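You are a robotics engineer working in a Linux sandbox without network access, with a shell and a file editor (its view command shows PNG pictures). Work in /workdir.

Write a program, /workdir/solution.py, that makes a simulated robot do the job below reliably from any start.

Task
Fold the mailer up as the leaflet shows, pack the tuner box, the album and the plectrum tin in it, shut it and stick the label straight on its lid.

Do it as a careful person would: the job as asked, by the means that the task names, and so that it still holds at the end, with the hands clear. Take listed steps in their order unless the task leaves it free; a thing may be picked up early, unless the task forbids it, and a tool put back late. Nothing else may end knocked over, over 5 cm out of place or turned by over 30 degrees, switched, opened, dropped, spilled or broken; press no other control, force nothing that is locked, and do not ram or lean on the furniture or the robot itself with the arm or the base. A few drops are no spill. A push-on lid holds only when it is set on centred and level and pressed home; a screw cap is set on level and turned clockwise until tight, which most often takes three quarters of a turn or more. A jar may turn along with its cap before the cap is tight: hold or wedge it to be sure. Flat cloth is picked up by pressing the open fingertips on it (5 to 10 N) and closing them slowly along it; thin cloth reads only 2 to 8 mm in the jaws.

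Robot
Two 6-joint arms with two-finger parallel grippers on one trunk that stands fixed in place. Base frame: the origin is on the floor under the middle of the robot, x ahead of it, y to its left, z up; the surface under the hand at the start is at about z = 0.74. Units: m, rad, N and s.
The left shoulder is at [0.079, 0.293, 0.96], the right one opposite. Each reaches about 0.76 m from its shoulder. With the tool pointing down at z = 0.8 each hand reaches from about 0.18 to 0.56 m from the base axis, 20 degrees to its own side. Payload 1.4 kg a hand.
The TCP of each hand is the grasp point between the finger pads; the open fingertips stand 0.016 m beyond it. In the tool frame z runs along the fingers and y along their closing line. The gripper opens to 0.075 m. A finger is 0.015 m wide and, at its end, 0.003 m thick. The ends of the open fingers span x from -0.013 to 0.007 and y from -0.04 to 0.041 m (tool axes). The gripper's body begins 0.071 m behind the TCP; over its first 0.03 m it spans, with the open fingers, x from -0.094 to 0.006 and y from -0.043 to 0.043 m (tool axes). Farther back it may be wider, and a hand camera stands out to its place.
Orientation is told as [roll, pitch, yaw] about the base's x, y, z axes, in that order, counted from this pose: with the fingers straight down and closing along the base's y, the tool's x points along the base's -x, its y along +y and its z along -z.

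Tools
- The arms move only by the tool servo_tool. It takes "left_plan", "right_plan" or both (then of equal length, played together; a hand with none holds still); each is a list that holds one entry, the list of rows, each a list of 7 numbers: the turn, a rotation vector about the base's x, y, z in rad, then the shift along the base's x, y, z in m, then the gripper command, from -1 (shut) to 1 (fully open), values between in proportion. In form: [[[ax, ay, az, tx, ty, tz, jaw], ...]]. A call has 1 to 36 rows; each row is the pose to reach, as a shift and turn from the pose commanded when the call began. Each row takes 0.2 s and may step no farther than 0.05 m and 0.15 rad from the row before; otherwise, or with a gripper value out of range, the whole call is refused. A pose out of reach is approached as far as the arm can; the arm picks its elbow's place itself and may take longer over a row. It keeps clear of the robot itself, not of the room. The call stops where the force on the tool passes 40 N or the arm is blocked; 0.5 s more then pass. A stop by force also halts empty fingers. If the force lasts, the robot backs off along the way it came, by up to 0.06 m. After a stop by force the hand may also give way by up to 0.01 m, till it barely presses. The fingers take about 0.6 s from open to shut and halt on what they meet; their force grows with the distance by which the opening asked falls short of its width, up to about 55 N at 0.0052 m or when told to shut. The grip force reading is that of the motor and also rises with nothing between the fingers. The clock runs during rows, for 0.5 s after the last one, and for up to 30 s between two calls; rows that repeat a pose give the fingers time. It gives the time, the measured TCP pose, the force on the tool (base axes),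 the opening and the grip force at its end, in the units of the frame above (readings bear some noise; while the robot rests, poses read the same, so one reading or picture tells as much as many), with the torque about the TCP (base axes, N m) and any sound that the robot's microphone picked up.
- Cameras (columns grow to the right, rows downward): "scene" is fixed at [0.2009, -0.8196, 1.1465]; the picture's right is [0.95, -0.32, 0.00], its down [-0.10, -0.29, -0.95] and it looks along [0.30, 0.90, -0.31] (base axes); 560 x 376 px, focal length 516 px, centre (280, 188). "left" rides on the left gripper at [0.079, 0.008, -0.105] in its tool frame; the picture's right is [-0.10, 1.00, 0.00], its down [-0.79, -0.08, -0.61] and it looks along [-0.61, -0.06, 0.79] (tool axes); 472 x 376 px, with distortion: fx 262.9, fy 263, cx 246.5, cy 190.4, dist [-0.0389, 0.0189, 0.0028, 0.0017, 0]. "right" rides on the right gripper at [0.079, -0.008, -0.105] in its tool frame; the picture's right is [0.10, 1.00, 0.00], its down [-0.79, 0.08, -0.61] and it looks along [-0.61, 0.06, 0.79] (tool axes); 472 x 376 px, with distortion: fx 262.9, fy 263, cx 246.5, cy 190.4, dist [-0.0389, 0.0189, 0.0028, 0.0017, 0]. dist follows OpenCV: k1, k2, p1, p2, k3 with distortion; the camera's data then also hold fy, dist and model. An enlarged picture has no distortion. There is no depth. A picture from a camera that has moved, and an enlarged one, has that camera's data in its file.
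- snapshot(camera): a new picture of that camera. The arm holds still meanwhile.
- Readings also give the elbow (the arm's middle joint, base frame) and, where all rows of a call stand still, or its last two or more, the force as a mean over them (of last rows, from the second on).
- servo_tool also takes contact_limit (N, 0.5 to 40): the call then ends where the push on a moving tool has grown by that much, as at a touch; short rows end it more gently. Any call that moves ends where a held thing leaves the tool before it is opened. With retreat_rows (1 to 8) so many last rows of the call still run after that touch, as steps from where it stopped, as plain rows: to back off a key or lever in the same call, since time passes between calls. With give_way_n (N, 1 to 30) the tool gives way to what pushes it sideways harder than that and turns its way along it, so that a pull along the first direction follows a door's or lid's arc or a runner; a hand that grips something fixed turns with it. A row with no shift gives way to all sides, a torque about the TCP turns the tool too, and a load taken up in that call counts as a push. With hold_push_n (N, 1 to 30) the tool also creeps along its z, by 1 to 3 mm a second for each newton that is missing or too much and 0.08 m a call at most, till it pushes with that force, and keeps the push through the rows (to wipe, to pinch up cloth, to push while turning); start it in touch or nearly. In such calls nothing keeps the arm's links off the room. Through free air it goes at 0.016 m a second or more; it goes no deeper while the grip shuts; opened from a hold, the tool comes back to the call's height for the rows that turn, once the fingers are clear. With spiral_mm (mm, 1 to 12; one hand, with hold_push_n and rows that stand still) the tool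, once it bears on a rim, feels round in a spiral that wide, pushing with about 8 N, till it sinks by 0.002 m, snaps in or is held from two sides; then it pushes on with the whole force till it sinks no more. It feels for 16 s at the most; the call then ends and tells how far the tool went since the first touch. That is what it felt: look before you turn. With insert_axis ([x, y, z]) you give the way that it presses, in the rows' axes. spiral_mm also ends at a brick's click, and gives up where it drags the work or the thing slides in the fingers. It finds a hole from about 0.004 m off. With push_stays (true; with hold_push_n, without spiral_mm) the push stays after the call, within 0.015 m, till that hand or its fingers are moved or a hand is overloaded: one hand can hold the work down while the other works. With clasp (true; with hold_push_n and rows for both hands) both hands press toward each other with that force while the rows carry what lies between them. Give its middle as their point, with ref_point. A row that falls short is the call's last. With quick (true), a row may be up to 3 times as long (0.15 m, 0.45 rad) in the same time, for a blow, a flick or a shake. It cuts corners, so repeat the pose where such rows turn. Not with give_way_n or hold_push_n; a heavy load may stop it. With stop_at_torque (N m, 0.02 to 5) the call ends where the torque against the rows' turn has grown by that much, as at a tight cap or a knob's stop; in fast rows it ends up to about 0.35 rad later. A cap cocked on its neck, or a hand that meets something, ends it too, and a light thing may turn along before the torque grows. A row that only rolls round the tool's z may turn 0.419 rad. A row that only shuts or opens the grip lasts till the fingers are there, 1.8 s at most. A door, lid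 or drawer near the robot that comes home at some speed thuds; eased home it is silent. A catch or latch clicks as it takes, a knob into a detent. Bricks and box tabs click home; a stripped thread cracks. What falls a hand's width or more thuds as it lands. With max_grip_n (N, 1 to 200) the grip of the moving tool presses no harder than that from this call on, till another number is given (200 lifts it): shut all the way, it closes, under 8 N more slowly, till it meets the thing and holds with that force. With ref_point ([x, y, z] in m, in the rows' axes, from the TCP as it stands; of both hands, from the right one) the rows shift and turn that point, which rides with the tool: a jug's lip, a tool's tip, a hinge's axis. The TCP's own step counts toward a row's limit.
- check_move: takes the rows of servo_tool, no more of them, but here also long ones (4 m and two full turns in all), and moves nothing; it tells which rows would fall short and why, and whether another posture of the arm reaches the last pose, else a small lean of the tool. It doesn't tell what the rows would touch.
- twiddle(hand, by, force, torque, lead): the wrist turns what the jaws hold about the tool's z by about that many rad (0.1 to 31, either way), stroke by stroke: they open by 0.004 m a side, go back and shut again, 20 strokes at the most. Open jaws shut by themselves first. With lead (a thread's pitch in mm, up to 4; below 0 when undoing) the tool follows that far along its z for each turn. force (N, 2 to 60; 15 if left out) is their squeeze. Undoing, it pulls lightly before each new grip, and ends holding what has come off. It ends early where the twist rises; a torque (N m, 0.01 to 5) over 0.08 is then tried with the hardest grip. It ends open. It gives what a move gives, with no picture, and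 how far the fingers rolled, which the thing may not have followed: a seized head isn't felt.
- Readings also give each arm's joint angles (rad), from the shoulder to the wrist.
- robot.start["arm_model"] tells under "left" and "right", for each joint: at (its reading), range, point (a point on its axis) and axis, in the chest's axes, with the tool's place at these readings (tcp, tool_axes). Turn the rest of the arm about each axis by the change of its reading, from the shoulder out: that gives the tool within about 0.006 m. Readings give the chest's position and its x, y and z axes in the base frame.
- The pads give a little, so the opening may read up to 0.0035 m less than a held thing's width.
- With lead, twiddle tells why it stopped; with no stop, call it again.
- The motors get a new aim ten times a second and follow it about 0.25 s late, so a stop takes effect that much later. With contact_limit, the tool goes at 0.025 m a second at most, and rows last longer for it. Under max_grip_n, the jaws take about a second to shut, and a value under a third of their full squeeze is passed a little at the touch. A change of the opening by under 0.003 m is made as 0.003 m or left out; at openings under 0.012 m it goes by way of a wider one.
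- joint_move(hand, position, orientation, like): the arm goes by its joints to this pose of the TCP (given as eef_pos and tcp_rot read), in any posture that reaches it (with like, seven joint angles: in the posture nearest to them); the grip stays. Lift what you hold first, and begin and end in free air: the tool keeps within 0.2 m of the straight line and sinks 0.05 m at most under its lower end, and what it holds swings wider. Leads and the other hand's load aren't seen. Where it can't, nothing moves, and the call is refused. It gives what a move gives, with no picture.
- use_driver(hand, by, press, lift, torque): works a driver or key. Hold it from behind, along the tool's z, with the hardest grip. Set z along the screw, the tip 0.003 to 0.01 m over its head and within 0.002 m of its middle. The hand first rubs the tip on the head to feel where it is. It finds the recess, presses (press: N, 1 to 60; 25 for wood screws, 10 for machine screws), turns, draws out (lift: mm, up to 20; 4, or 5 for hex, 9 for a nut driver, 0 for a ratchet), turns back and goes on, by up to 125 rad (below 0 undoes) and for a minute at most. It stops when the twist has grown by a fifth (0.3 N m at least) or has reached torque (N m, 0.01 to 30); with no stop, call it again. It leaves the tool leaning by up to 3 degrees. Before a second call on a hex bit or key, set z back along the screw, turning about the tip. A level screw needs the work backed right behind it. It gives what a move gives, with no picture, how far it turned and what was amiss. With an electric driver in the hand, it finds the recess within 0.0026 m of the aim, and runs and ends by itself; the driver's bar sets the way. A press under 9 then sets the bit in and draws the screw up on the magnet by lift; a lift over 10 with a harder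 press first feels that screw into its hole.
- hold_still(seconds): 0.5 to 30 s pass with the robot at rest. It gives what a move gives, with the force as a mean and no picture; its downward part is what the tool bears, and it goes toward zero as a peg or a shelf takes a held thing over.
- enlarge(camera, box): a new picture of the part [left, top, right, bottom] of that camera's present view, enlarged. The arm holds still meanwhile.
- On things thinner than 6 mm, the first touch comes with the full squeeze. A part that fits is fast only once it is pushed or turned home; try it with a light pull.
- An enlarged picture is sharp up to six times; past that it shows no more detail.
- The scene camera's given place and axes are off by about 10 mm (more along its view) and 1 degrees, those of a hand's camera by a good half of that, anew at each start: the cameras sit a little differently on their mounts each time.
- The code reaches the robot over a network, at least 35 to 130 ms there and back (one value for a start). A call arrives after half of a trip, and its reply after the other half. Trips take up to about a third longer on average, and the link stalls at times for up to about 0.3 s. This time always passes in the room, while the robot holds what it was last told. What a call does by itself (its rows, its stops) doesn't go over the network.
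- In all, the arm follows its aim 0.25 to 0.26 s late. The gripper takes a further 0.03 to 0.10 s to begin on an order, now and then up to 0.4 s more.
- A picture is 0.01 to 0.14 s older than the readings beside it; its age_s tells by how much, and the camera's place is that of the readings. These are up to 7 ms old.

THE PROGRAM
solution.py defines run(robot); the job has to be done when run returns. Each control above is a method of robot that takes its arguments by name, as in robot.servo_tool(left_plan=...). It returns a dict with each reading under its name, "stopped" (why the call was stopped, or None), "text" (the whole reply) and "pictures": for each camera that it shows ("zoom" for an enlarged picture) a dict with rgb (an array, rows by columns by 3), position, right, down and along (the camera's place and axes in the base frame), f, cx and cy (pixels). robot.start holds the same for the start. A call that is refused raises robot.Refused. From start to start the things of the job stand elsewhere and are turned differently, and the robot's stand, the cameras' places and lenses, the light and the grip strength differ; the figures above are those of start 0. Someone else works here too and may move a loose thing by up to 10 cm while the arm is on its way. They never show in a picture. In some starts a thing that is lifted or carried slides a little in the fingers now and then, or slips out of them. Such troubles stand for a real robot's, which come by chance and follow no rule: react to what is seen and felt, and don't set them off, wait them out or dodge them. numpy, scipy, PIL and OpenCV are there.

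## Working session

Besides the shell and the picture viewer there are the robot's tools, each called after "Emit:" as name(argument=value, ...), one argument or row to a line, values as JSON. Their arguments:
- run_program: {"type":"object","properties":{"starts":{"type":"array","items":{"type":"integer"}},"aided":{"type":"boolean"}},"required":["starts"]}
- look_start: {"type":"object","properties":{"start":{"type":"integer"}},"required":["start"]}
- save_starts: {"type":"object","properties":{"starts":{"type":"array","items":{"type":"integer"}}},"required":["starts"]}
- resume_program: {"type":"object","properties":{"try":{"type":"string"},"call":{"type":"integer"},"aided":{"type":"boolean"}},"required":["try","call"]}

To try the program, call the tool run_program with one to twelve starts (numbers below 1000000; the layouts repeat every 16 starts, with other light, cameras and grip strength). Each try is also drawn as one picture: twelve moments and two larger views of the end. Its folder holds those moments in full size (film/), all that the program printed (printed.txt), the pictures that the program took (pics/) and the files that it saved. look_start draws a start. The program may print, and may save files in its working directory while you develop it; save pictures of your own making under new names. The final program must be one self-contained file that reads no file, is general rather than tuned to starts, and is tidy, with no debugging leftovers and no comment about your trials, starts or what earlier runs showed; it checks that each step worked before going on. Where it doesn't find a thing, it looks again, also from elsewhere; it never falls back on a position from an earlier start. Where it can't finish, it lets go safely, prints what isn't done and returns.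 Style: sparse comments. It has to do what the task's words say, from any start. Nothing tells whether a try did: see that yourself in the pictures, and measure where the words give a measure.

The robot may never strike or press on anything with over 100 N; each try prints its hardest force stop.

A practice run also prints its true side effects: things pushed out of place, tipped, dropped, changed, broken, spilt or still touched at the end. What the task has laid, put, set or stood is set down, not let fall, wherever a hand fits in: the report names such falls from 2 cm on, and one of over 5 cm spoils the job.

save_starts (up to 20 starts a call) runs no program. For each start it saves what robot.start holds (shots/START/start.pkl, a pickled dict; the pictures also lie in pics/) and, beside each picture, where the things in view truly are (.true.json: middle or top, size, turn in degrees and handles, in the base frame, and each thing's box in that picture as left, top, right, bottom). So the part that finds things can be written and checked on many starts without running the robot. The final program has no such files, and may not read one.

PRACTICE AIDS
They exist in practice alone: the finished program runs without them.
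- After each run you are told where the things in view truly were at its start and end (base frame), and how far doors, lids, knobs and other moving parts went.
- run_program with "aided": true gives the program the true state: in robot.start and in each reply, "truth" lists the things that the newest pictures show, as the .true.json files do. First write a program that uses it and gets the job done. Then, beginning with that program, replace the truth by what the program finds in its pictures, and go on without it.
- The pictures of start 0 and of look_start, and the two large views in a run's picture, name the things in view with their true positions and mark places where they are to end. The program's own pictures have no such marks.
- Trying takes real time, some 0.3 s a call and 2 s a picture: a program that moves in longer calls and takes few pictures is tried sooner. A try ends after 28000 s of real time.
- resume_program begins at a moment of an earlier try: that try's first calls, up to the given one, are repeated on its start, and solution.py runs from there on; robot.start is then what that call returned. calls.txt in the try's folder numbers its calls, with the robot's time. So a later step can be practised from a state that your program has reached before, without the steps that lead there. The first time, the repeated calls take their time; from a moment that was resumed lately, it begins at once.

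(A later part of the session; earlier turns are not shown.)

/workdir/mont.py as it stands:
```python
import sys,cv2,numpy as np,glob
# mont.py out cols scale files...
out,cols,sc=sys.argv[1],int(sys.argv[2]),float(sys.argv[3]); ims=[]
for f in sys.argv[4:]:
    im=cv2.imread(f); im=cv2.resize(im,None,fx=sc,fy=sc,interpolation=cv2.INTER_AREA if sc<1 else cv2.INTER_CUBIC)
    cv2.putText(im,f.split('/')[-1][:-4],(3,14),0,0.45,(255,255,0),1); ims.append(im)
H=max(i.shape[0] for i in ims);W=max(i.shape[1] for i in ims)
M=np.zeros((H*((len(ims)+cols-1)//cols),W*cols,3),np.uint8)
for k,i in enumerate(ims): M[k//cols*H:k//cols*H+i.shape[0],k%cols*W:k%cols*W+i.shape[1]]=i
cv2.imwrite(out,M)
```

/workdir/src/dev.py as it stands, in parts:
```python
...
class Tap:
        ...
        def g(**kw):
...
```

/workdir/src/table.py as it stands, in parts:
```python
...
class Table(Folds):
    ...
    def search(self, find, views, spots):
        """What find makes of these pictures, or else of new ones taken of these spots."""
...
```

```bash
cd /workdir && cat src/plan.py src/fit.py; cat tr.sh rep.py mk.sh
```

```text
def surface(solid, step):
    """Points on the edges and faces of a piece given by two four-cornered ends."""
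    a, b = solid[:4], solid[4:]
    spans = (a[0] - a[2], b[0] - b[2]), (a[0] - a[1], b[0] - b[1]), a - b
    i, j, k = np.meshgrid(*[np.linspace(0, 1, int(np.linalg.norm(s, axis=1).max() / step) + 2) for s in spans])
    on = (i % 1 == 0) | (j % 1 == 0) | (k % 1 == 0)
    i, j, k = i[on, None], j[on, None], k[on, None]
    ends = [(1 - i) * ((1 - j) * e[0] + j * e[1]) + i * ((1 - j) * e[2] + j * e[3]) for e in (a, b)]
    return (1 - k) * ends[0] + k * ends[1]


def panel_points(outline, step=0.011):
    rim = [a + (b - a) * t for a, b in zip(outline, np.roll(outline, -1, 0))
           for t in np.linspace(0, 1, int(np.linalg.norm(b - a) / 0.007) + 1, endpoint=False)]
    grid = np.stack(np.meshgrid(*map(np.arange, outline.min(0) + step / 2, outline.max(0), (step, step))), -1).reshape(-1, 2)
    P = np.vstack([rim, grid[inside(outline, grid)]])
    return np.c_[P, np.full(len(P), MID)]


PANEL_POINTS = {n: panel_points(p[3]) for n, p in PANELS.items()}
STAND_POINTS = surface(np.array(slab(0.11, 0.15, -0.42, 0.42, 0.835) + slab(0.11, 0.15, -0.42, 0.42, 0.895)), 0.02)
WRIST = np.array([-0.044, 0, -0.182])
NOTHING = np.zeros((0, 3))


def box_distance(P, low, high):
    d = np.maximum(np.subtract(low, P), P - high)
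    return np.linalg.norm(np.maximum(d, 0), axis=-1) + np.minimum(d.max(-1), 0)


def rod_distance(P, a, b):
    a, d = a[:, None], (b - a)[:, None]
    t = np.clip(np.sum((P - a) * d, -1) / np.sum(d * d, -1), 0, 1)
    return np.linalg.norm(P - a - t[..., None] * d, axis=-1)


def arm_distance(R, t, joints, width, points):
    """Distances of points from the hand and forearm, for a batch of postures."""
    P = (points - t[:, None]) @ R
    x, y, z = P[..., 0], np.abs(P[..., 1]) - width / 2, P[..., 2]
    cuts = np.array(FINGER[::-1]).T
    sides = np.stack([x - 0.006, 0.72 * (np.interp(z, cuts[0], cuts[1]) - x), -y, y - np.interp(z, cuts[0], cuts[2]), z, -0.085 - z], -1)
    finger = np.linalg.norm(np.maximum(sides, 0), axis=-1) + np.minimum(sides.max(-1), 0)
    half = max(0.046, width / 2 + 0.03)
    wrist = t + R @ WRIST
    return np.min([
        finger, box_distance(P, (-0.098, -half, -0.11), (0.006, half, -0.085)),
        box_distance(P, (-0.02, -0.02, -0.15), (0.11, 0.02, -0.115)),
        rod_distance(points, t + R @ [-0.05, 0, -0.125], wrist) - 0.038,
        rod_distance(points, wrist, joints[:, 3]) - 0.045, np.linalg.norm(points - joints[:, 3:4], axis=-1) - 0.06,
        rod_distance(points, joints[:, 3], joints[:, 2]) - 0.042], 0)


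def arm_points(arm, q, width):
    R, t, joints, _ = arm.chain.batch(q[None])
    T, wrist = pose(R[0], t[0]), t[0] + R[0] @ WRIST
    rods = [(app(T, [-0.05, 0, -0.125]), wrist, 0.038), (wrist, joints[0, 3], 0.045), (joints[0, 3], joints[0, 2], 0.06)]
    return np.vstack([app(T, surface(s, 0.028)) for s in hand_solids(width)]
                     + [a + (b - a) * k + r * BALL for a, b, r in rods for k in np.linspace(0, 1, int(np.linalg.norm(b - a) / 0.04) + 2)] + [joints[0, 3] + 0.06 * BALL])


class Aim:
    """What one waypoint asks: the hand's point `on` at `at`, leanings (tool axis, direction, weight) and room."""

    def __init__(self, at, on=(0, 0, 0), leans=(), opening=0.0, push=NO_PUSH, things=NOTHING, other=NOTHING,
                 firm=1.0, room=0.014, touch=True):
        self.at, self.on, self.leans, self.opening = np.array(at, float), np.array(on, float), leans, opening
        self.push, self.things, self.firm, self.room, self.touch = np.array(push, float), things, firm, room, touch
        self.robot = np.vstack([STAND_POINTS, other])
        self.robot_room = np.r_[np.full(len(STAND_POINTS), 0.025), np.full(len(other), 0.05)]
        self.corners = np.vstack(hand_solids(opening))


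def motor_angles(arm, Q, push):
    R, t, joints, axes = arm.chain.batch(Q)
    return Q - arm.zero + np.cross(axes, t[:, None] - joints) @ push / KP


def aim_errors(arm, aim, q):
    """Weighted shortfalls of one waypoint at q and at small steps from it."""
    Q = q + np.vstack([np.zeros(6), 1e-4 * np.eye(6)])
    R, t, joints, _ = arm.chain.batch(Q)
    motor = motor_angles(arm, Q, aim.push)
    out = [(t + R @ aim.on - aim.at) * aim.firm / 0.001]
    out += [(R @ a - b) * w if np.ndim(b) else ((R @ a)[:, 2:] - b) * w for a, b, w in aim.leans]
    out.append(np.maximum(np.maximum(arm.chain.lo - motor, motor - arm.chain.hi) + 0.09, 0) * 60)
    out.append(np.maximum(Q[:, 2:3] - 2.65, 0) * 15 + np.maximum(0.95 - np.minimum(Q, motor)[:, 2:3], 0) * 25)
    lowest = TABLE + (np.minimum(-0.25 * aim.corners[:, 2] - 0.006, 0.014) if aim.touch else aim.room)
    out.append(np.maximum(lowest - (aim.corners @ R[:, 2].T).T - t[:, 2:], 0) / 0.003)
    reach = np.linalg.norm(aim.things - t[0] - R[0] @ aim.on, axis=1)
    room = np.clip(0.35 * reach - 0.009, -0.008 if aim.touch else aim.room, aim.room)
    for state, points, room, scale in (((R, t, joints), aim.things, room, 0.004),
                                       (arm.chain.batch(motor)[:3], aim.robot, aim.robot_room, 0.003)):
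        short = room - arm_distance(*[s[:1] for s in state], aim.opening, points)[0]
        worst = np.argsort(-short)[:min(np.sum(short > 0), 40)]
        weight = 1 / (scale * (1 + 0.25 * np.arange(len(worst))))
        out.append((room[worst] - arm_distance(*state, aim.opening, points[worst])) * weight)
    out = np.hstack(out)
    return out[0], (out[1:] - out[0]).T / 1e-4


def solve(arm, aims, Q, smooth=2.0, rounds=25, fixed=()):
    """Joint angles that best meet a row of aims, and what they still cost."""
    n = len(aims)
    S = np.kron(np.diff(np.eye(n), axis=0), np.eye(6)) * smooth
    S = S.T @ S
    free = np.array([k not in fixed for k in range(n)])

    def weigh(Q):
        parts = [aim_errors(arm, a, q) if f else (np.zeros(6), 1e5 * np.eye(6)) for a, q, f in zip(aims, Q, free)]
        return sum(e @ e for e, _ in parts) + Q.ravel() @ S @ Q.ravel(), parts
    (cost, parts), damp = weigh(Q), 100.0
    for _ in range(rounds):
        H, g = S + damp * np.eye(6 * n), S @ Q.ravel()
        for k, (e, J) in enumerate(parts):
            H[6 * k:6 * k + 6, 6 * k:6 * k + 6] += J.T @ J
            g[6 * k:6 * k + 6] += J.T @ e
        step = np.linalg.solve(H, -g).reshape(n, 6)
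        new = Q + step / np.maximum(1, np.abs(step).max(1, keepdims=True) / 0.3)
        for _ in range(2):
            new[free] = pull_in(arm, aims, new, [(e + J @ d)[:3] for (e, J), d in zip(parts, new - Q)])[free]
        trial = weigh(new)
        if trial[0] < cost:
            done = cost - trial[0] < 0.004 * cost + 0.01 and damp < 50
            Q, (cost, parts), damp = new, trial, max(damp / 4, 0.5)
            if done:
                break
        elif damp > 2e4:
            break
        else:
            damp *= 6
    return Q, [e @ e for e, _ in parts], cost


def pull_in(arm, aims, Q, errors):
    """Takes the curvature out of a step, so that each point lies where the linear step meant it to."""
    R, t, joints, axes = arm.chain.batch(Q)
    p = t + np.einsum("kij,kj->ki", R, [a.on for a in aims])
    want = np.array([a.at + e * 0.001 / a.firm for a, e in zip(aims, errors)])
    J = np.cross(axes, p[:, None] - joints)
    return Q + (J @ np.linalg.solve(J.transpose(0, 2, 1) @ J + 1e-4 * np.eye(3), (want - p)[..., None]))[..., 0]


class Plan:
    """The cheapest of several ways (lists of aims) to do one thing."""

    def __init__(self, arm, choices, seeds=((0, -1.3), (0, 0), (0, 1.3)), smooth=2.0):
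        self.arm, starts = arm, []
        for k, aims in enumerate(choices):
            bare = [Aim(a.at, a.on, a.leans, a.opening, a.push, firm=a.firm) for a in aims]
            d = aims[0].at - arm.chain.point[0]
            for swing, roll in seeds:
                Q = [np.array([-arm.side * np.arctan2(d[1], d[0]), 0.4, 1.5, 1.0, np.pi / 2 + swing, roll])]
                for a in bare:
                    Q.append(solve(arm, [a], Q[-1][None], rounds=12)[0][0])
                Q = np.array(Q[1:])
                if all(j != k or np.abs(Q - P).max() > 0.25 for _, j, P in starts):
                    Q, _, cost = solve(arm, aims, Q, smooth, 6)
                    starts.append((cost, k, Q))
        ends = [(solve(arm, choices[k], Q, smooth), k) for _, k, Q in sorted(starts, key=lambda s: s[0])[:3]]
        (self.Q, self.costs, self.cost), self.choice = min(ends, key=lambda e: e[0][2])
        self.aims = choices[self.choice]
        self.poses = [arm.chain.fk(q) for q in self.Q]

    def swept(self, which=slice(None)):
        """The points that this arm's motors are told to pass."""
        return np.vstack([arm_points(self.arm, motor_angles(self.arm, q[None], a.push)[0], a.opening)
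                          for q, a in zip(self.Q[which], self.aims[which])])


def clearance(arm, Q, width, points):
    return arm_distance(*arm.chain.batch(Q)[:3], width, points).min(1) if len(points) else np.ones(len(Q))


def between(Q, n):
    return np.vstack([np.linspace(a, b, n, endpoint=False) for a, b in zip(Q, Q[1:])] + [Q[-1]])


def route(arm, q0, q1, opening, things, other, room=0.025):
    """Postures that lead from q0 to q1 clear of everything, and the least room they leave."""
    A, B = arm.chain.fk(q0)[:3, 3], arm.chain.fk(q1)[:3, 3]
    n = int(np.clip(max(np.linalg.norm(B - A) / 0.03, np.abs(q1 - q0).max() / 0.2), 3, 12)) + 2
    t = np.linspace(0, 1, n)[:, None]
    ends = clearance(arm, np.array([q0, q1]), opening, things)
    best = (-np.inf, None)
    for bulge in ([0, 0, 0.02], [0, 0, 0.08], [-0.06, 0, 0.08], [-0.03, 0.1 * arm.side, 0.08], [0, 0, 0.16]):
        P = A + t * (B - A) + np.sqrt(np.abs(np.sin(np.pi * t))) * bulge
        Q = q0 + t * (q1 - q0)
        Q[1:-1] = [arm.chain.ik(pose(arm.chain.fk(q)[:3, :3], p), q, 0.1)[0] for q, p in zip(Q[1:-1], P[1:-1])]
        aims = [Aim(p, opening=opening, things=things, other=other, firm=0.02, room=room, touch=False) for p in P]
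        Q = solve(arm, aims, Q, 6.0, 12, (0, n - 1))[0]
        fine = between(Q, 3)
        least = min(clearance(arm, fine, opening, things).min() - min(ends.min(), 0.012) + 0.012,
                    clearance(arm, fine[2:-2], opening, aims[0].robot).min() + 0.002)
        best = max(best, (least, Q), key=lambda b: b[0])
        if least > 0.009:
            break
    return best[1], best[0]


def on_table(M, x):
    """M shifted along the base's x and y and turned about its own middle."""
    return pose(rv(Z * x[2]) @ M[:3, :3], M[:3, 3] + [x[0], x[1], 0])


class Fit:
    """The mailer's place and hinge angles, fitted to several pictures at once."""

    def __init__(self, views, M, angles, locked=()):
        self.views, self.M, self.angles, self.locked = views, M, dict(angles), locked
        self.M0, self.angles0 = M, dict(angles)
        self.errors = np.zeros((len(views), 6))  # of each camera's place
        self.votes = []
        for v in views:
            card, table = card_mask(v)
            votes = (1.4 * card - 0.6 * table - 0.4) * (v.blocked == 0)
            w, h = v.size // 2
            scale = np.linalg.norm(v.T[:3, 3] - M[:3, 3]) / v.f[0] / 0.005
            self.votes.append(cv2.resize(votes[:2 * h, :2 * w], (w, h), interpolation=cv2.INTER_AREA) * (2 * scale) ** 2)

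    def camera(self, k):
        """From the base frame to that of a camera."""
        T, e = self.views[k].T, self.errors[k]
        return inv(pose(rv(e[3:]) @ T[:3, :3], T[:3, 3] + e[:3]))

    def cover(self, F):
        return sum(votes[silhouette(v, self.camera(k) @ F, 2) > 0].sum() for k, (v, votes) in enumerate(zip(self.views, self.votes)))

    def hits(self, F, which=None, reach=2.5):
        """For each edge point that should show: its panel and whether it does."""
        found = []
        for k, v in enumerate(self.views):
            panel, _, px, normal = visible_edges(v, self.camera(k) @ F, which)
            seen, ok = find_steps(v, px, normal, reach)
            found.append(np.c_[panel, ok & (np.linalg.norm(seen - px, axis=1) < reach - 0.3)])
        return np.vstack(found).T

    def search_place(self, step):
        P = frames(np.eye(4), self.angles)
        moves = [np.multiply(m, [1, 1, 6]) for m in np.array(list(np.ndindex(3, 3, 3))) - 1 if 0 < np.abs(m).sum() < 3]
        best = self.cover(self.M @ P)
        while step > 0.002:
            score, M = max(((self.cover(M @ P), M) for M in (on_table(self.M, step * m) for m in moves)), key=lambda c: c[0])
            if score > best:
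                best, self.M = score, M
            else:
                step /= 2

    def search_round(self):
        """A coarse search, for a mailer that has been moved far."""
        P = frames(np.eye(4), self.angles)
        places = [on_table(self.M, np.subtract(m, (4, 4, 3)) * [0.035, 0.035, 0.2]) for m in np.ndindex(9, 9, 7)]
        self.M = self.M0 = max(places, key=lambda M: self.cover(M @ P))

    def search_angle(self, name, low, high):
        which, scores = CARRIES[NAMES.index(name)], []
        trials = np.arange(low, high + 1, 3) * D
        for a in trials:
            F = frames(self.M, {**self.angles, name: a})
            scores.append(0.3 * self.cover(F) + np.sum(self.hits(F, which, 3.5)[1] - 0.35) - 3 * abs(a - self.angles0[name]))
        self.angles[name] = self.angles0[name] = trials[np.argmax(np.convolve(np.pad(scores, 1, "edge"), [1, 2, 1], "valid"))]

    def refine(self, reaches, loose, place=0.03):
        """Least squares on the edges; loose gives the doubt in each angle."""
        n, views = len(NAMES), self.views
        doubts = [([0.003] * 3 + [0.006] * 3) if v.arm else ([0.001] * 3 + [0.001] * 3) for v in views]
        sigma = np.r_[place, place, 8 * place, [1e-5 if m in self.locked else loose.get(m, 1.5 * D) for m in NAMES], np.ravel(doubts)]
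        for reach in reaches:
            F = frames(self.M, self.angles)
            hinges = each(F, np.array([p[1] for p in PANELS.values()]))
            axes = np.einsum("nij,nj->ni", F[:, :3, :3], [p[2] for p in PANELS.values()])
            axes[0] = 0
            rows, misses = [], []
            for k, v in enumerate(views):
                C = self.camera(k)
                panel, at, px, normal = visible_edges(v, C @ F)
                seen, ok = find_steps(v, px, normal, reach)
                panel, P, px, seen, normal = panel[ok], each(F[panel[ok]], at[ok]), px[ok], seen[ok], normal[ok]
                g = np.stack([np.sum((v.project(app(C, P + 1e-5 * e)) - px) * normal, 1) / 1e-5 for e in (X, Y, Z)], 1)
                J = np.zeros((len(P), len(sigma)))
                J[:, :2], J[:, 2] = g[:, :2], np.cross(P - self.M[:3, 3], g)[:, 2]
                J[:, 3:3 + n] = np.sum(np.cross(axes, P[:, None] - hinges) * g[:, None], 2) * CARRIES.T[panel]
                J[:, 3 + n + 6 * k:9 + n + 6 * k] = -np.c_[g, np.cross(P - v.T[:3, 3], g)]
                rows.append(J)
                misses.append(np.sum((seen - px) * normal, 1))
            J, miss = np.vstack(rows), np.concatenate(misses)
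            E = self.M[:3, :3] @ self.M0[:3, :3].T
            x = np.r_[(self.M - self.M0)[:2, 3], np.arctan2(E[1, 0], E[0, 0]), [self.angles[m] - self.angles0[m] for m in NAMES], self.errors.ravel()]
            dx = np.zeros(len(x))
            for scale in (reach, reach / 2, reach / 4, reach / 4):
                w = 1 / (1 + ((miss - J @ dx) / scale) ** 2) ** 2 / (4 + (reach / 3) ** 2)
                H = J.T @ (J * w[:, None]) + np.diag(sigma ** -2.0)
                dx = np.linalg.solve(H, J.T @ (w * miss) - x / sigma ** 2)
            self.M, self.errors = on_table(self.M, dx), self.errors + dx[3 + n:].reshape(-1, 6)
            self.angles = {m: self.angles[m] + d for m, d in zip(NAMES, dx[3:])}
        self.doubt = dict(zip(NAMES, np.sqrt(np.diag(np.linalg.inv(H)))[3:]))
        panel, ok = self.hits(frames(self.M, self.angles))
        self.share = ok.sum() / (len(ok) + 10)
        self.support = {m: ok[panel == k].sum() / (np.sum(panel == k) + 3) for k, m in enumerate(NAMES)}

    def run(self, ranges, step=0.016):
        """ranges gives the least and greatest angle (degrees) of the hinges that may have moved."""
        loose = {m: 6 * D for m in ranges}
        for reaches in ((14, 9, 6, 4), (6, 4, 3, 3)):
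            if step:
                self.search_place(step)
            for m in sorted(set(ranges) - set(self.locked), key=NAMES.index):
                self.search_angle(m, *ranges[m])
            if step:
                self.search_place(step / 2)
            self.refine(reaches, loose)
            step = 0
        return self
#!/bin/bash
# tr.sh run from to hand keys : compact trace
python3 - "$@" <<'E'
import sys,re,glob
r,a,b,h=sys.argv[1:5]; keys=sys.argv[5].split(',') if len(sys.argv)>5 else []
f=glob.glob('/workdir/runs/%s/trace.txt'%r)[0]
for l in open(f):
    n,s=l.split()[:2]
    if int(a)<=int(n)<=int(b) and s in h:
        d=eval(l[l.index('{'):].replace('np.float64','')); t=re.sub(r'(cmd|q) \[[^]]*\] ?','',l[:l.index('{')]); t=re.sub(r'\s+',' ',t).replace('[ ','[').replace('. ',' ').replace('.]',']')
        print(t,' '.join('%s=%s'%(k,d[k]) for k in keys if k in d))
E
import sys,glob,re
for d in sorted(glob.glob('/workdir/runs/%s*/'%sys.argv[1])):
    print('#####',d.split('/')[-2]); L=open(d+'log.txt').read().split('\n'); step=''
    for i,l in enumerate(L):
        l=re.sub(r'\s+',' ',l).strip(); show=False
        if l.startswith('=='):
            k=int(l.split()[1]); step=k; show=bool(re.search('pack the plec|smooth|stick',l))
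        elif l.startswith('plan'): show=max(map(int,re.findall(r'\d+',l[l.index('['):])))>100
        elif l.startswith('sight'):
            v=list(map(float,re.findall(r'-?[\d.]+',l[5:]))); show=v[1]<0.36 or max(map(abs,v[2:]))>15
        elif l.startswith('look'):
            show=float(l.split()[4])<0.5
            m=re.search(r'err \[ ?(\S+) (\S+) ?\] (\S+)',l)
            show|=bool(m) and (max(abs(float(m[1])),abs(float(m[2])))>6 or abs(float(m[3]))>2)
            show|=any(abs(float(a)-float(b))>8 for a,b in re.findall(r'(-?\d+)/(-?[\d.]+)\(',l))
        elif l.startswith(('item','label')):
            v=re.findall(r'-?\d+\.\d+',l); show=float(v[0])<(0.75 if l[0]=='i' else 1.3)
        elif l.startswith('held'): show=not L[i+1].strip().startswith('held')
        elif 'click' in l and 'FAILED' not in l: show=False
        elif l.startswith('proud'): show=abs(float(l.split()[1]))>4
        else: show=bool(l)
        if show: print('[%s]'%step,l.replace('; the commanded pose is now the measured one','').replace('the force on the tool passed its limit','force').replace('approached as far as the arm can','')[:int(sys.argv[2]) if len(sys.argv)>2 else 150])
    t=open(d+'printed.txt').read().strip().split('\n')
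    if 'Error' in t[-1]: print(t[-1][:200])
#!/bin/bash
# mk.sh exp.py [runs/NNN_startS/name.state]
cd /workdir; cat $(cat srcs) $1 > solution.py
if [ -n "$2" ]; then python3 -c "
import base64,zlib,pickle,sys
d=open('$2','rb').read(); print('STATE=',repr(base64.b64encode(zlib.compress(d)).decode())); print('resume at call',pickle.loads(d)['n'],file=sys.stderr)" >> solution.py; fi
python3 -m py_compile /workdir/solution.py
```

```bash
cd /workdir && grep -n "==" runs/078_start11/log.txt | tail -6; sed -n '/== 15/,$p' runs/078_start11/log.txt | cut -c1-190 | head -40; ./tr.sh 078_start11 590 625 lr lid,tuck,wing_l,wing_r,front | cut -c1-210
```

```text
52:== 10 lock the right side | call 441 t 971 | (0.340 0.029 -2)
56:== 11 pack the tuner box | call 468 t 1027 | (0.341 0.028 -1) tuner [ -2 -38  12] -89/0
61:== 12 pack the album | call 499 t 1076 | (0.342 0.027 0) tuner [ -3 -38  12] -89/0 album [ -4 -33  29] -90/0
65:== 13 pack the plectrum tin | call 526 t 1124 | (0.350 0.031 -4) tuner [ -3 -38  12] -89/0 album [ -5 -33  29] -90/0 plect [-14  47  11] -88/0
74:== 14 fold the tuck flap and the left wing | call 587 t 1254 | (0.351 0.015 -5) tuner [ -3 -38  12] -89/0 album [ -4 -33  29] -90/0 plect [-13  47  11] -88/0
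77:== 15 fold the right wing | call 612 t 1327 | (0.348 0.016 -4) tuner [ -2 -38  12] -89/0 album [ -4 -33  29] -90/0 plect [-13  47  11] -88/0
== 15 fold the right wing | call 612 t 1327 | (0.348 0.016 -4) tuner [ -2 -38  12] -89/0 album [ -4 -33  29] -90/0 plect [-13  47  11] -88/0
    sight 616 l 0.52 [-0.9 -0.   0.4]
  look 648 3 share 0.54 moved [-2. -2.] -0.6 err [-1.8 -0.3] 0.6 lid 54/52.2(0.5) tuck 60/59.7(0.8)
  FAILED: the lid isn't shut
  look 651 3 share 0.57 moved [ 0. -0.] 0.0 err [-1.9 -0.6] 0.6 lid 54/52.2(0.6) tuck 60/59.7(0.8)
    sight 655 r 0.53 [ 2.   3.5 -0.6]
  look 687 3 share 0.55 moved [-3. -3.] 2.4 err [-1.5 -2.5] 0.1 lid 56/53.9(0.6) tuck 59/58.2(0.8)
  FAILED: the lid isn't shut
  look 690 3 share 0.60 moved [-0.  1.] -0.0 err [-1.5 -1.5] 0.1 lid 56/53.9(0.7) tuck 59/58.2(0.8)
  look 726 3 share 0.55 moved [-4. -3.] 0.1 err [-2.5 -2. ] 0.2 lid 56/54.4(0.7) tuck 59/58.3(0.8)
  FAILED: the lid isn't shut
  look 729 3 share 0.57 moved [ 0. -0.] 0.0 err [-2.3 -2. ] 0.2 lid 56/54.4(0.7) tuck 59/58.3(0.8)
    sight 733 r 0.47 [1.2 2.7 0.4]
  look 765 3 share 0.54 moved [-6. -3.] 0.7 err [-1.8 -2.4] 0.7 lid 56/54.7(0.7) tuck 59/58.7(0.8)
  FAILED: the lid isn't shut
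STOPPED at 15 shut the lid the lid isn't shut
590 l goal [-66.5 72.2 93.4] at [-66.8 71.1 94.3] push [0 0 0] F [0.8 1.1 -1.6] w 0.0396  lid=-1.0 tuck=64.5 wing_l=92.6 front=88.8
592 l goal [-66.3 54.6 38.9] at [-67.2 59 37.2] push [0 0 0] F [2.1 0.4 1 ] w 0.0025  lid=-0.8 wing_l=92.6 front=89.3
593 l goal [-66.3 54.6 38.9] at [-67.2 58.9 37.2] push [0 0 0] F [1.4 -0.5 0.8] w 0.0025  lid=-0.8 wing_l=92.6 front=89.3
594 l goal [-66.3 54.6 38.9] at [-67.3 58.9 37.2] push [0 0 0] F [2.5 -1.2 0.7] w 0.0025  lid=-0.8 wing_l=92.6 front=89.4
595 l goal [-66.3 54.6 38.9] at [-65.4 58.2 39 ] push [0 0 -12] F [2.5 -2.2 14 ] w 0.0025  lid=-0.8 wing_l=92.6 front=89.4
597 r goal [111.5 -190.5 119.6] at [106.7 -193.4 113.8] push [0 0 0] F [0.7 0.5 0.8] w 0.0497  wing_l=92.5 front=89.4
598 r goal [111.5 -190.5 119.6] at [104 -192.4 107.8] push [0 0 0] F [3.2 -0.6 -1.5] w 0.0497  wing_l=92.5 front=89.4
599 r goal [111.5 -190.5 119.6] at [122 -192.7 126.4] push [0 0 0] F [0.2 0.3 -0.4] w 0.0497  lid=-0.8 wing_l=92.5 front=89.4
602 r goal [60.8 -37.4 127.6] at [57.5 -44 120.1] push [0 0 0] F [-3.1 -1.6 -0.5] w 0.0206  tuck=64.9 wing_r=161.2 front=89.2
602 l goal [-67.8 56 38.9] at [-66.9 58.9 38.7] push [0 0 -12] F [1.5 -0.4 11.8] w 0.0025  tuck=64.9 wing_r=161.2 front=89.2
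604 r goal [54.6 -151 127.7] at [49.6 -154.6 123.7] push [0 0 0] F [1.9 0.4 -1 ] w 0.0701  wing_l=92.5 wing_r=92.5 front=89.2
604 l goal [-67.8 56 38.9] at [-67 58.8 38.6] push [0 0 -12] F [1.3 -0.9 12.1] w 0.0025  wing_l=92.5 wing_r=92.5 front=89.2
606 r goal [-47.6 -241.4 380.8] at [-51.9 -247.3 380.7] push [0 0 0] F [-0 -1.1 -1.7] w 0.0701  lid=-1.4 wing_l=92.5 front=89.2
607 l goal [-67.8 56 38.9] at [-73.8 64.3 31.1] push [0 0 0] F [0.6 0.2 -1.9] w 0.0304  lid=-1.1 wing_l=92.5 front=89.1
608 l goal [-67.8 73.3 96.3] at [-62.8 66.8 100.1] push [0 0 0] F [-0.4 -0.5 -1.1] w 0.0304  lid=-1.1 tuck=65.3 wing_l=92.5 front=89.1
609 l goal [-83.7 210.7 380.6] at [-85.1 211.8 382.3] push [0 0 0] F [0 -1.5 -1.8] w 0.0304  lid=-1.1 tuck=65.3 wing_l=92.5 wing_r=92.5
613 l goal [87.1 20 33.5] at [83.8 22.4 31.8] push [0 0 0] F [-4.7 1.4 -0.3] w 0.0  lid=-1.1 wing_l=92.5 wing_r=92.5 front=89.1
614 l goal [87.1 20 33.5] at [89.8 18.8 34.2] push [0 0 0] F [-4.4 0.7 0.1] w 0.0  lid=-1.1 wing_l=92.5 wing_r=92.5 front=89.1
615 l goal [87.1 20 33.5] at [86.9 19.9 34.2] push [0 0 0] F [3.1 0.7 -0.4] w 0.0  lid=-1.1 wing_l=92.5 wing_r=92.5 front=89.1
617 l goal [77 20 9.4] at [75.9 22.2 9.2] push [0 0 0] F [-2.8 0.3 1.8] w 0.0  lid=-1.1 wing_l=92.5 front=89.1
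618 l goal [77 20 9.4] at [77 21.1 10.1] push [0 0 0] F [-4.2 1.2 -0.2] w 0.0  lid=-1.1 wing_l=92.5 front=89.1
619 l goal [77 20 9.4] at [76.4 19.5 10.7] push [0 0 0] F [-3.5 0.9 1 ] w 0.0  lid=-1.1 wing_l=92.5 front=89.1
620 l goal [77 20 9.4] at [76 19.3 9.5] push [0 0 0] F [-3.6 0.5 1.2] w 0.0  lid=-1.1 wing_l=92.5 front=89.1
621 l goal [77 20 -3.6] at [81.8 17.4 0.5] push [0 0 0] F [-3 1.3 3.3] w 0.0  lid=-1.1 wing_l=92.5 front=89.1
622 l goal [81.8 17.4 0.5] at [83.4 17 2.7] push [0 0 -10] F [-4.8 0.6 9.7] w 0.0  lid=-1.1 wing_l=92.5 front=89.1
623 r goal [69.8 -0.2 233.9] at [65.5 -5.2 224.1] push [0 0 0] F [-2.9 -1.8 -2.2] w 0.0361  lid=-1.1 tuck=65.3 wing_l=92.5 wing_r=92.5 front=89.1
624 r goal [69.8 -0.2 233.9] at [69.6 2.2 223 ] push [0 0 0] F [-2.9 -1.4 -1.1] w 0.0361  lid=-1.1 tuck=65.3 wing_l=92.5 wing_r=92.5 front=89.1
625 r goal [69.8 -0.2 233.9] at [71.4 2.8 228.4] push [0 0 0] F [-3.9 -2 -1.7] w 0.0361  lid=-1.1 tuck=65.3 wing_l=92.5 wing_r=92.5 front=89.1
```

```bash
cd /workdir && ./tr.sh 078_start11 626 648 lr lid,tuck,back | cut -c1-210; echo; for r in 078_start5 078_start12 077_start0 077_start2; do echo $r; grep -n "==" runs/$r/log.txt | grep -E "right wing|shut the lid" | cut -c1-60; done; ls runs/078_start11/pics | tail -40 | tr '\n' ' '
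```

```text
627 r goal [68.8 -0.2 204.1] at [66.2 -4.8 202.6] push [0 0 0] F [0.8 -0.2 3.5] w 0.0362  lid=-1.2 tuck=80.6 back=89.7
628 r goal [61.1 -0.2 202.1] at [55.5 -5.5 195.8] push [0 0 -4] F [2.5 2.1 4.8] w 0.0362  lid=3.7 tuck=92.9 back=89.7
629 r goal [37.1 -0.2 192.4] at [30.2 -5.5 184.7] push [0 0 -5.5] F [1.8 2.8 6.3] w 0.0362  lid=13.5 tuck=100.5 back=91.2
630 r goal [10.1 -0.2 179.1] at [5.1 -5.8 171.8] push [0 0 -4] F [2.4 2 3.2] w 0.0361  lid=24.3 tuck=97.4 back=91.2
631 r goal [-17.5 -0.2 156.8] at [-18.3 -6.2 156.1] push [0 0 -3] F [1.2 1.8 5.9] w 0.0335  lid=35.5 tuck=89.5 back=91.2
632 r goal [-27 -0.2 134.4] at [-33.4 -6.6 130.4] push [0.5 0 -3 ] F [0.1 1.3 2.3] w 0.0443  lid=48.7 tuck=87.6 back=91.2
633 r goal [-27.2 -0.2 113.5] at [-32.8 -6.6 109.7] push [1.5 0 -3 ] F [-1.6 1 3.4] w 0.0493  lid=59.1 tuck=88.3 back=91.2
634 r goal [-26.6 -0.2 100.1] at [-34.5 -6.8 98.2] push [2.5 0 -3 ] F [-0.4 1.3 2.2] w 0.0493  lid=64.9 tuck=92.0 back=91.1
635 r goal [-30.7 -0.2 88.7] at [-38.1 -6.4 79.3] push [2.5 0 -3 ] F [-3.1 0.4 4.3] w 0.0493  lid=77.8 tuck=84.3 back=90.8
636 r goal [-34.4 -0.2 82 ] at [-38.6 -7.1 74.2] push [2.5 0 -3 ] F [-3.5 -0.5 2.6] w 0.0491  lid=82.5 tuck=74.4 back=90.8
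637 r goal [-49.3 -0.2 77.1] at [-44 -7.5 73 ] push [0 0 -3] F [2.2 1.7 1.5] w 0.0703  lid=78.7 tuck=68.1 back=91.2
638 r goal [-56.5 -0.2 69.9] at [-47.8 -7.3 66.6] push [0 0 -4] F [0 -0.1 5.5] w 0.0706  lid=85.1 tuck=62.3 back=91.2
639 r goal [-62.3 -0.2 60.6] at [-47.6 -7.2 65.4] push [0 0 -8] F [-2.6 -4 14.7] w 0.0703  lid=86.5 tuck=53.6 back=91.2
640 r goal [-62.3 -0.2 60.6] at [-49.5 -6.9 64 ] push [0 0 0] F [-2.4 -4.2 9.6] w 0.0703  lid=86.6 tuck=52.7 back=91.2
641 r goal [-62.3 -0.2 120.6] at [-55.2 -4.8 119.9] push [0 0 0] F [0.1 0.3 -1.5] w 0.0702  lid=56.6 tuck=58.9 back=91.2
642 r goal [-46.4 -244 380.8] at [-48.8 -249.2 382 ] push [0 0 0] F [-0.4 0.6 -2.9] w 0.0702  lid=52.2 back=91.2
643 l goal [80.1 17.6 0.5] at [79.6 17.7 0.5] push [0 0 0] F [-1.7 1 0.6] w 0.0  lid=52.2 back=91.2
644 l goal [85.3 20.1 33.9] at [81 19.1 31.8] push [0 0 0] F [3.8 -0.6 0.2] w 0.0  lid=52.2 back=91.2
645 l goal [-77.3 208.4 380.6] at [-80.3 211.2 383.6] push [0 0 0] F [-0.3 -0.3 -2.1] w 0.0  lid=52.2 tuck=59.7 back=91.3

078_start5
74:== 15 fold the right wing | call 622 t 1321 | (0.360 0.02
79:== 16 shut the lid | call 670 t 1412 | (0.350 0.021 -3) t
078_start12
71:== 15 fold the right wing | call 618 t 1314 | (0.375 0.01
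77:== 16 shut the lid | call 667 t 1404 | (0.370 0.009 -2) t
077_start0
70:== 16 fold the right wing | call 613 t 1275 | (0.368 0.00
73:== 17 shut the lid | call 658 t 1366 | (0.351 0.002 -3) t
077_start2
72:== 16 fold the right wing | call 619 t 1286 | (0.354 0.00
77:== 17 shut the lid | call 663 t 1374 | (0.348 0.003 -2) t
744_zoom.json 744_zoom.png 745_zoom.json 745_zoom.png 746_zoom.json 746_zoom.png 747_zoom.json 747_zoom.png 748_zoom.json 748_zoom.png 749_zoom.json 749_zoom.png 753_right.json 753_right.png 763_left.json 763_left.png 784_zoom.json 784_zoom.png 785_zoom.json 785_zoom.png 786_zoom.json 786_zoom.png 787_zoom.json 787_zoom.png 788_zoom.json 788_zoom.png 789_zoom.json 789_zoom.png 793_right.json 793_right.png 803_left.json 803_left.png 823_zoom.json 823_zoom.png 824_zoom.json 824_zoom.png 825_zoom.json 825_zoom.png 826_scene.json 826_scene.png 
```

```bash
cd /workdir && f(){ python3 - "$1" "$2" "$3" <<'E'
import sys,re
r,a,b=sys.argv[1:4]
for l in open('/workdir/runs/%s/trace.txt'%r):
    n,s=l.split()[:2]
    if int(a)<=int(n)<=int(b):
        d=eval(l[l.index('{'):].replace('np.float64',''))
        m=re.findall(r'\[([^]]*)\]',l[:l.index('{')]); g=[list(map(float,x.split())) for x in m]
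        w=float(re.search(r' w ([\d.]+)',l)[1])
        if g[0][0]<72 and g[0][2]>55 and g[0][2]<210: print(n,s,'goal %.0f %.0f'%(g[0][0],g[0][2]),'err %.0f %.0f'%(g[1][0]-g[0][0],g[1][2]-g[0][2]),'w %.0f'%(w*1000),'lid',d.get('lid'),'tuck',d.get('tuck'),'q3 %.0f'%g[5][2])
E
}; for x in "078_start5 635 655" "078_start12 632 650" "077_start0 625 645" "077_start2 630 650"; do echo $x; f $x; done
```

```text
078_start5 635 655
636 r goal 70 204 err -1 1 w 36 lid -1.0 tuck 64.8 q3 61
637 r goal 62 202 err -4 -6 w 36 lid 3.1 tuck 89.3 q3 65
638 r goal 37 192 err -4 -5 w 36 lid 12.0 tuck 97.8 q3 73
639 r goal 10 178 err -4 -6 w 36 lid 23.4 tuck 98.1 q3 82
640 r goal -17 156 err 1 0 w 32 lid 33.3 tuck 95.4 q3 90
641 r goal -27 134 err -6 -1 w 43 lid 46.8 tuck 89.5 q3 99
642 r goal -27 113 err -5 -3 w 52 lid 55.2 tuck 103.7 q3 106
643 r goal -26 100 err -7 -2 w 49 lid 62.2 tuck 110.6 q3 111
644 r goal -30 88 err -7 -3 w 49 lid 72.3 tuck 108.1 q3 113
645 r goal -34 82 err -4 -1 w 50 lid 77.0 tuck 105.7 q3 112
646 r goal -49 77 err 5 -3 w 70 lid 78.3 tuck 98.6 q3 116
647 r goal -56 69 err 4 -6 w 70 lid 88.2 tuck 91.4 q3 116
648 r goal -62 60 err 8 1 w 70 lid 90.8 tuck 88.8 q3 114
649 r goal -62 60 err 7 -0 w 70 lid 90.8 tuck 88.8 q3 114
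650 r goal -62 120 err 7 -0 w 70 lid 90.8 tuck 88.8 q3 108
078_start12 632 650
633 r goal 68 204 err 0 -0 w 36 lid -1.2 tuck 72.5 q3 57
634 r goal 61 202 err -5 -6 w 36 lid 4.0 tuck 89.2 q3 61
635 r goal 37 193 err -5 -6 w 36 lid 13.0 tuck 96.0 q3 69
636 r goal 10 180 err -3 -5 w 36 lid 23.0 tuck 95.9 q3 78
637 r goal -17 158 err -1 -1 w 33 lid 34.2 tuck 93.0 q3 87
638 r goal -27 135 err -7 -1 w 42 lid 46.4 tuck 89.9 q3 96
639 r goal -27 114 err -4 -2 w 49 lid 54.8 tuck 102.6 q3 104
640 r goal -26 101 err -6 -2 w 49 lid 61.3 tuck 108.2 q3 110
641 r goal -30 90 err -4 -2 w 49 lid 70.7 tuck 108.6 q3 111
642 r goal -34 83 err -2 -1 w 49 lid 75.8 tuck 105.2 q3 111
643 r goal -49 78 err 7 -2 w 70 lid 76.0 tuck 99.9 q3 114
644 r goal -56 71 err 4 -6 w 70 lid 87.6 tuck 91.9 q3 115
645 r goal -62 62 err 9 0 w 70 lid 90.9 tuck 88.7 q3 113
646 r goal -62 62 err 7 -1 w 70 lid 90.9 tuck 88.7 q3 113
647 r goal -62 122 err 4 -0 w 70 lid 90.9 tuck 88.7 q3 107
077_start0 625 645
629 r goal 70 205 err -2 -4 w 36 lid 3.8 tuck 81.0 q3 67
630 r goal 45 196 err -7 -5 w 36 lid 14.6 tuck 87.2 q3 76
631 r goal 18 183 err -2 -4 w 36 lid 25.3 tuck 87.5 q3 83
632 r goal -11 162 err -4 -4 w 33 lid 38.0 tuck 83.5 q3 91
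633 r goal -21 140 err -6 -1 w 42 lid 45.9 tuck 83.7 q3 100
634 r goal -23 119 err -7 -2 w 51 lid 54.0 tuck 94.4 q3 108
635 r goal -22 105 err -7 -1 w 51 lid 60.1 tuck 103.2 q3 113
636 r goal -27 94 err -6 -3 w 51 lid 69.4 tuck 103.2 q3 115
637 r goal -31 88 err -3 -1 w 51 lid 74.4 tuck 100.2 q3 114
638 r goal -46 82 err 4 -2 w 70 lid 74.7 tuck 100.4 q3 119
639 r goal -54 75 err 6 -6 w 70 lid 85.1 tuck 94.2 q3 119
640 r goal -60 66 err 8 -3 w 70 lid 90.8 tuck 88.8 q3 119
641 r goal -60 66 err 8 -4 w 70 lid 90.8 tuck 88.8 q3 119
642 r goal -60 126 err 7 1 w 70 lid 90.8 tuck 88.8 q3 111
077_start2 630 650
634 l goal 67 202 err -6 -10 w 36 lid 3.6 tuck 81.1 q3 66
635 l goal 43 193 err -7 -10 w 36 lid 12.4 tuck 88.9 q3 74
636 l goal 16 181 err -4 -7 w 36 lid 20.3 tuck 88.9 q3 84
637 l goal -13 159 err -0 -2 w 34 lid 31.9 tuck 86.1 q3 92
638 l goal -23 136 err -5 -2 w 44 lid 43.2 tuck 85.8 q3 101
639 l goal -24 116 err -6 -3 w 51 lid 51.8 tuck 99.4 q3 110
640 l goal -24 102 err -8 -4 w 51 lid 59.0 tuck 105.6 q3 117
641 l goal -28 91 err -4 -3 w 51 lid 65.8 tuck 110.1 q3 118
642 l goal -32 84 err -2 -3 w 51 lid 72.2 tuck 107.5 q3 117
643 l goal -47 79 err 4 -1 w 70 lid 70.5 tuck 101.8 q3 122
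644 l goal -54 72 err 5 -5 w 70 lid 81.5 tuck 96.9 q3 122
645 l goal -60 63 err 4 -5 w 70 lid 90.8 tuck 88.8 q3 121
646 l goal -60 63 err 4 -6 w 70 lid 90.8 tuck 88.8 q3 121
647 l goal -60 123 err 4 -0 w 70 lid 90.8 tuck 88.8 q3 115
```

```bash
cd /workdir && python3 mont.py /tmp/m.png 3 1 runs/078_start11/pics/823_zoom.png runs/078_start11/pics/824_zoom.png runs/078_start11/pics/825_zoom.png && echo ok
```

```text
ok
```

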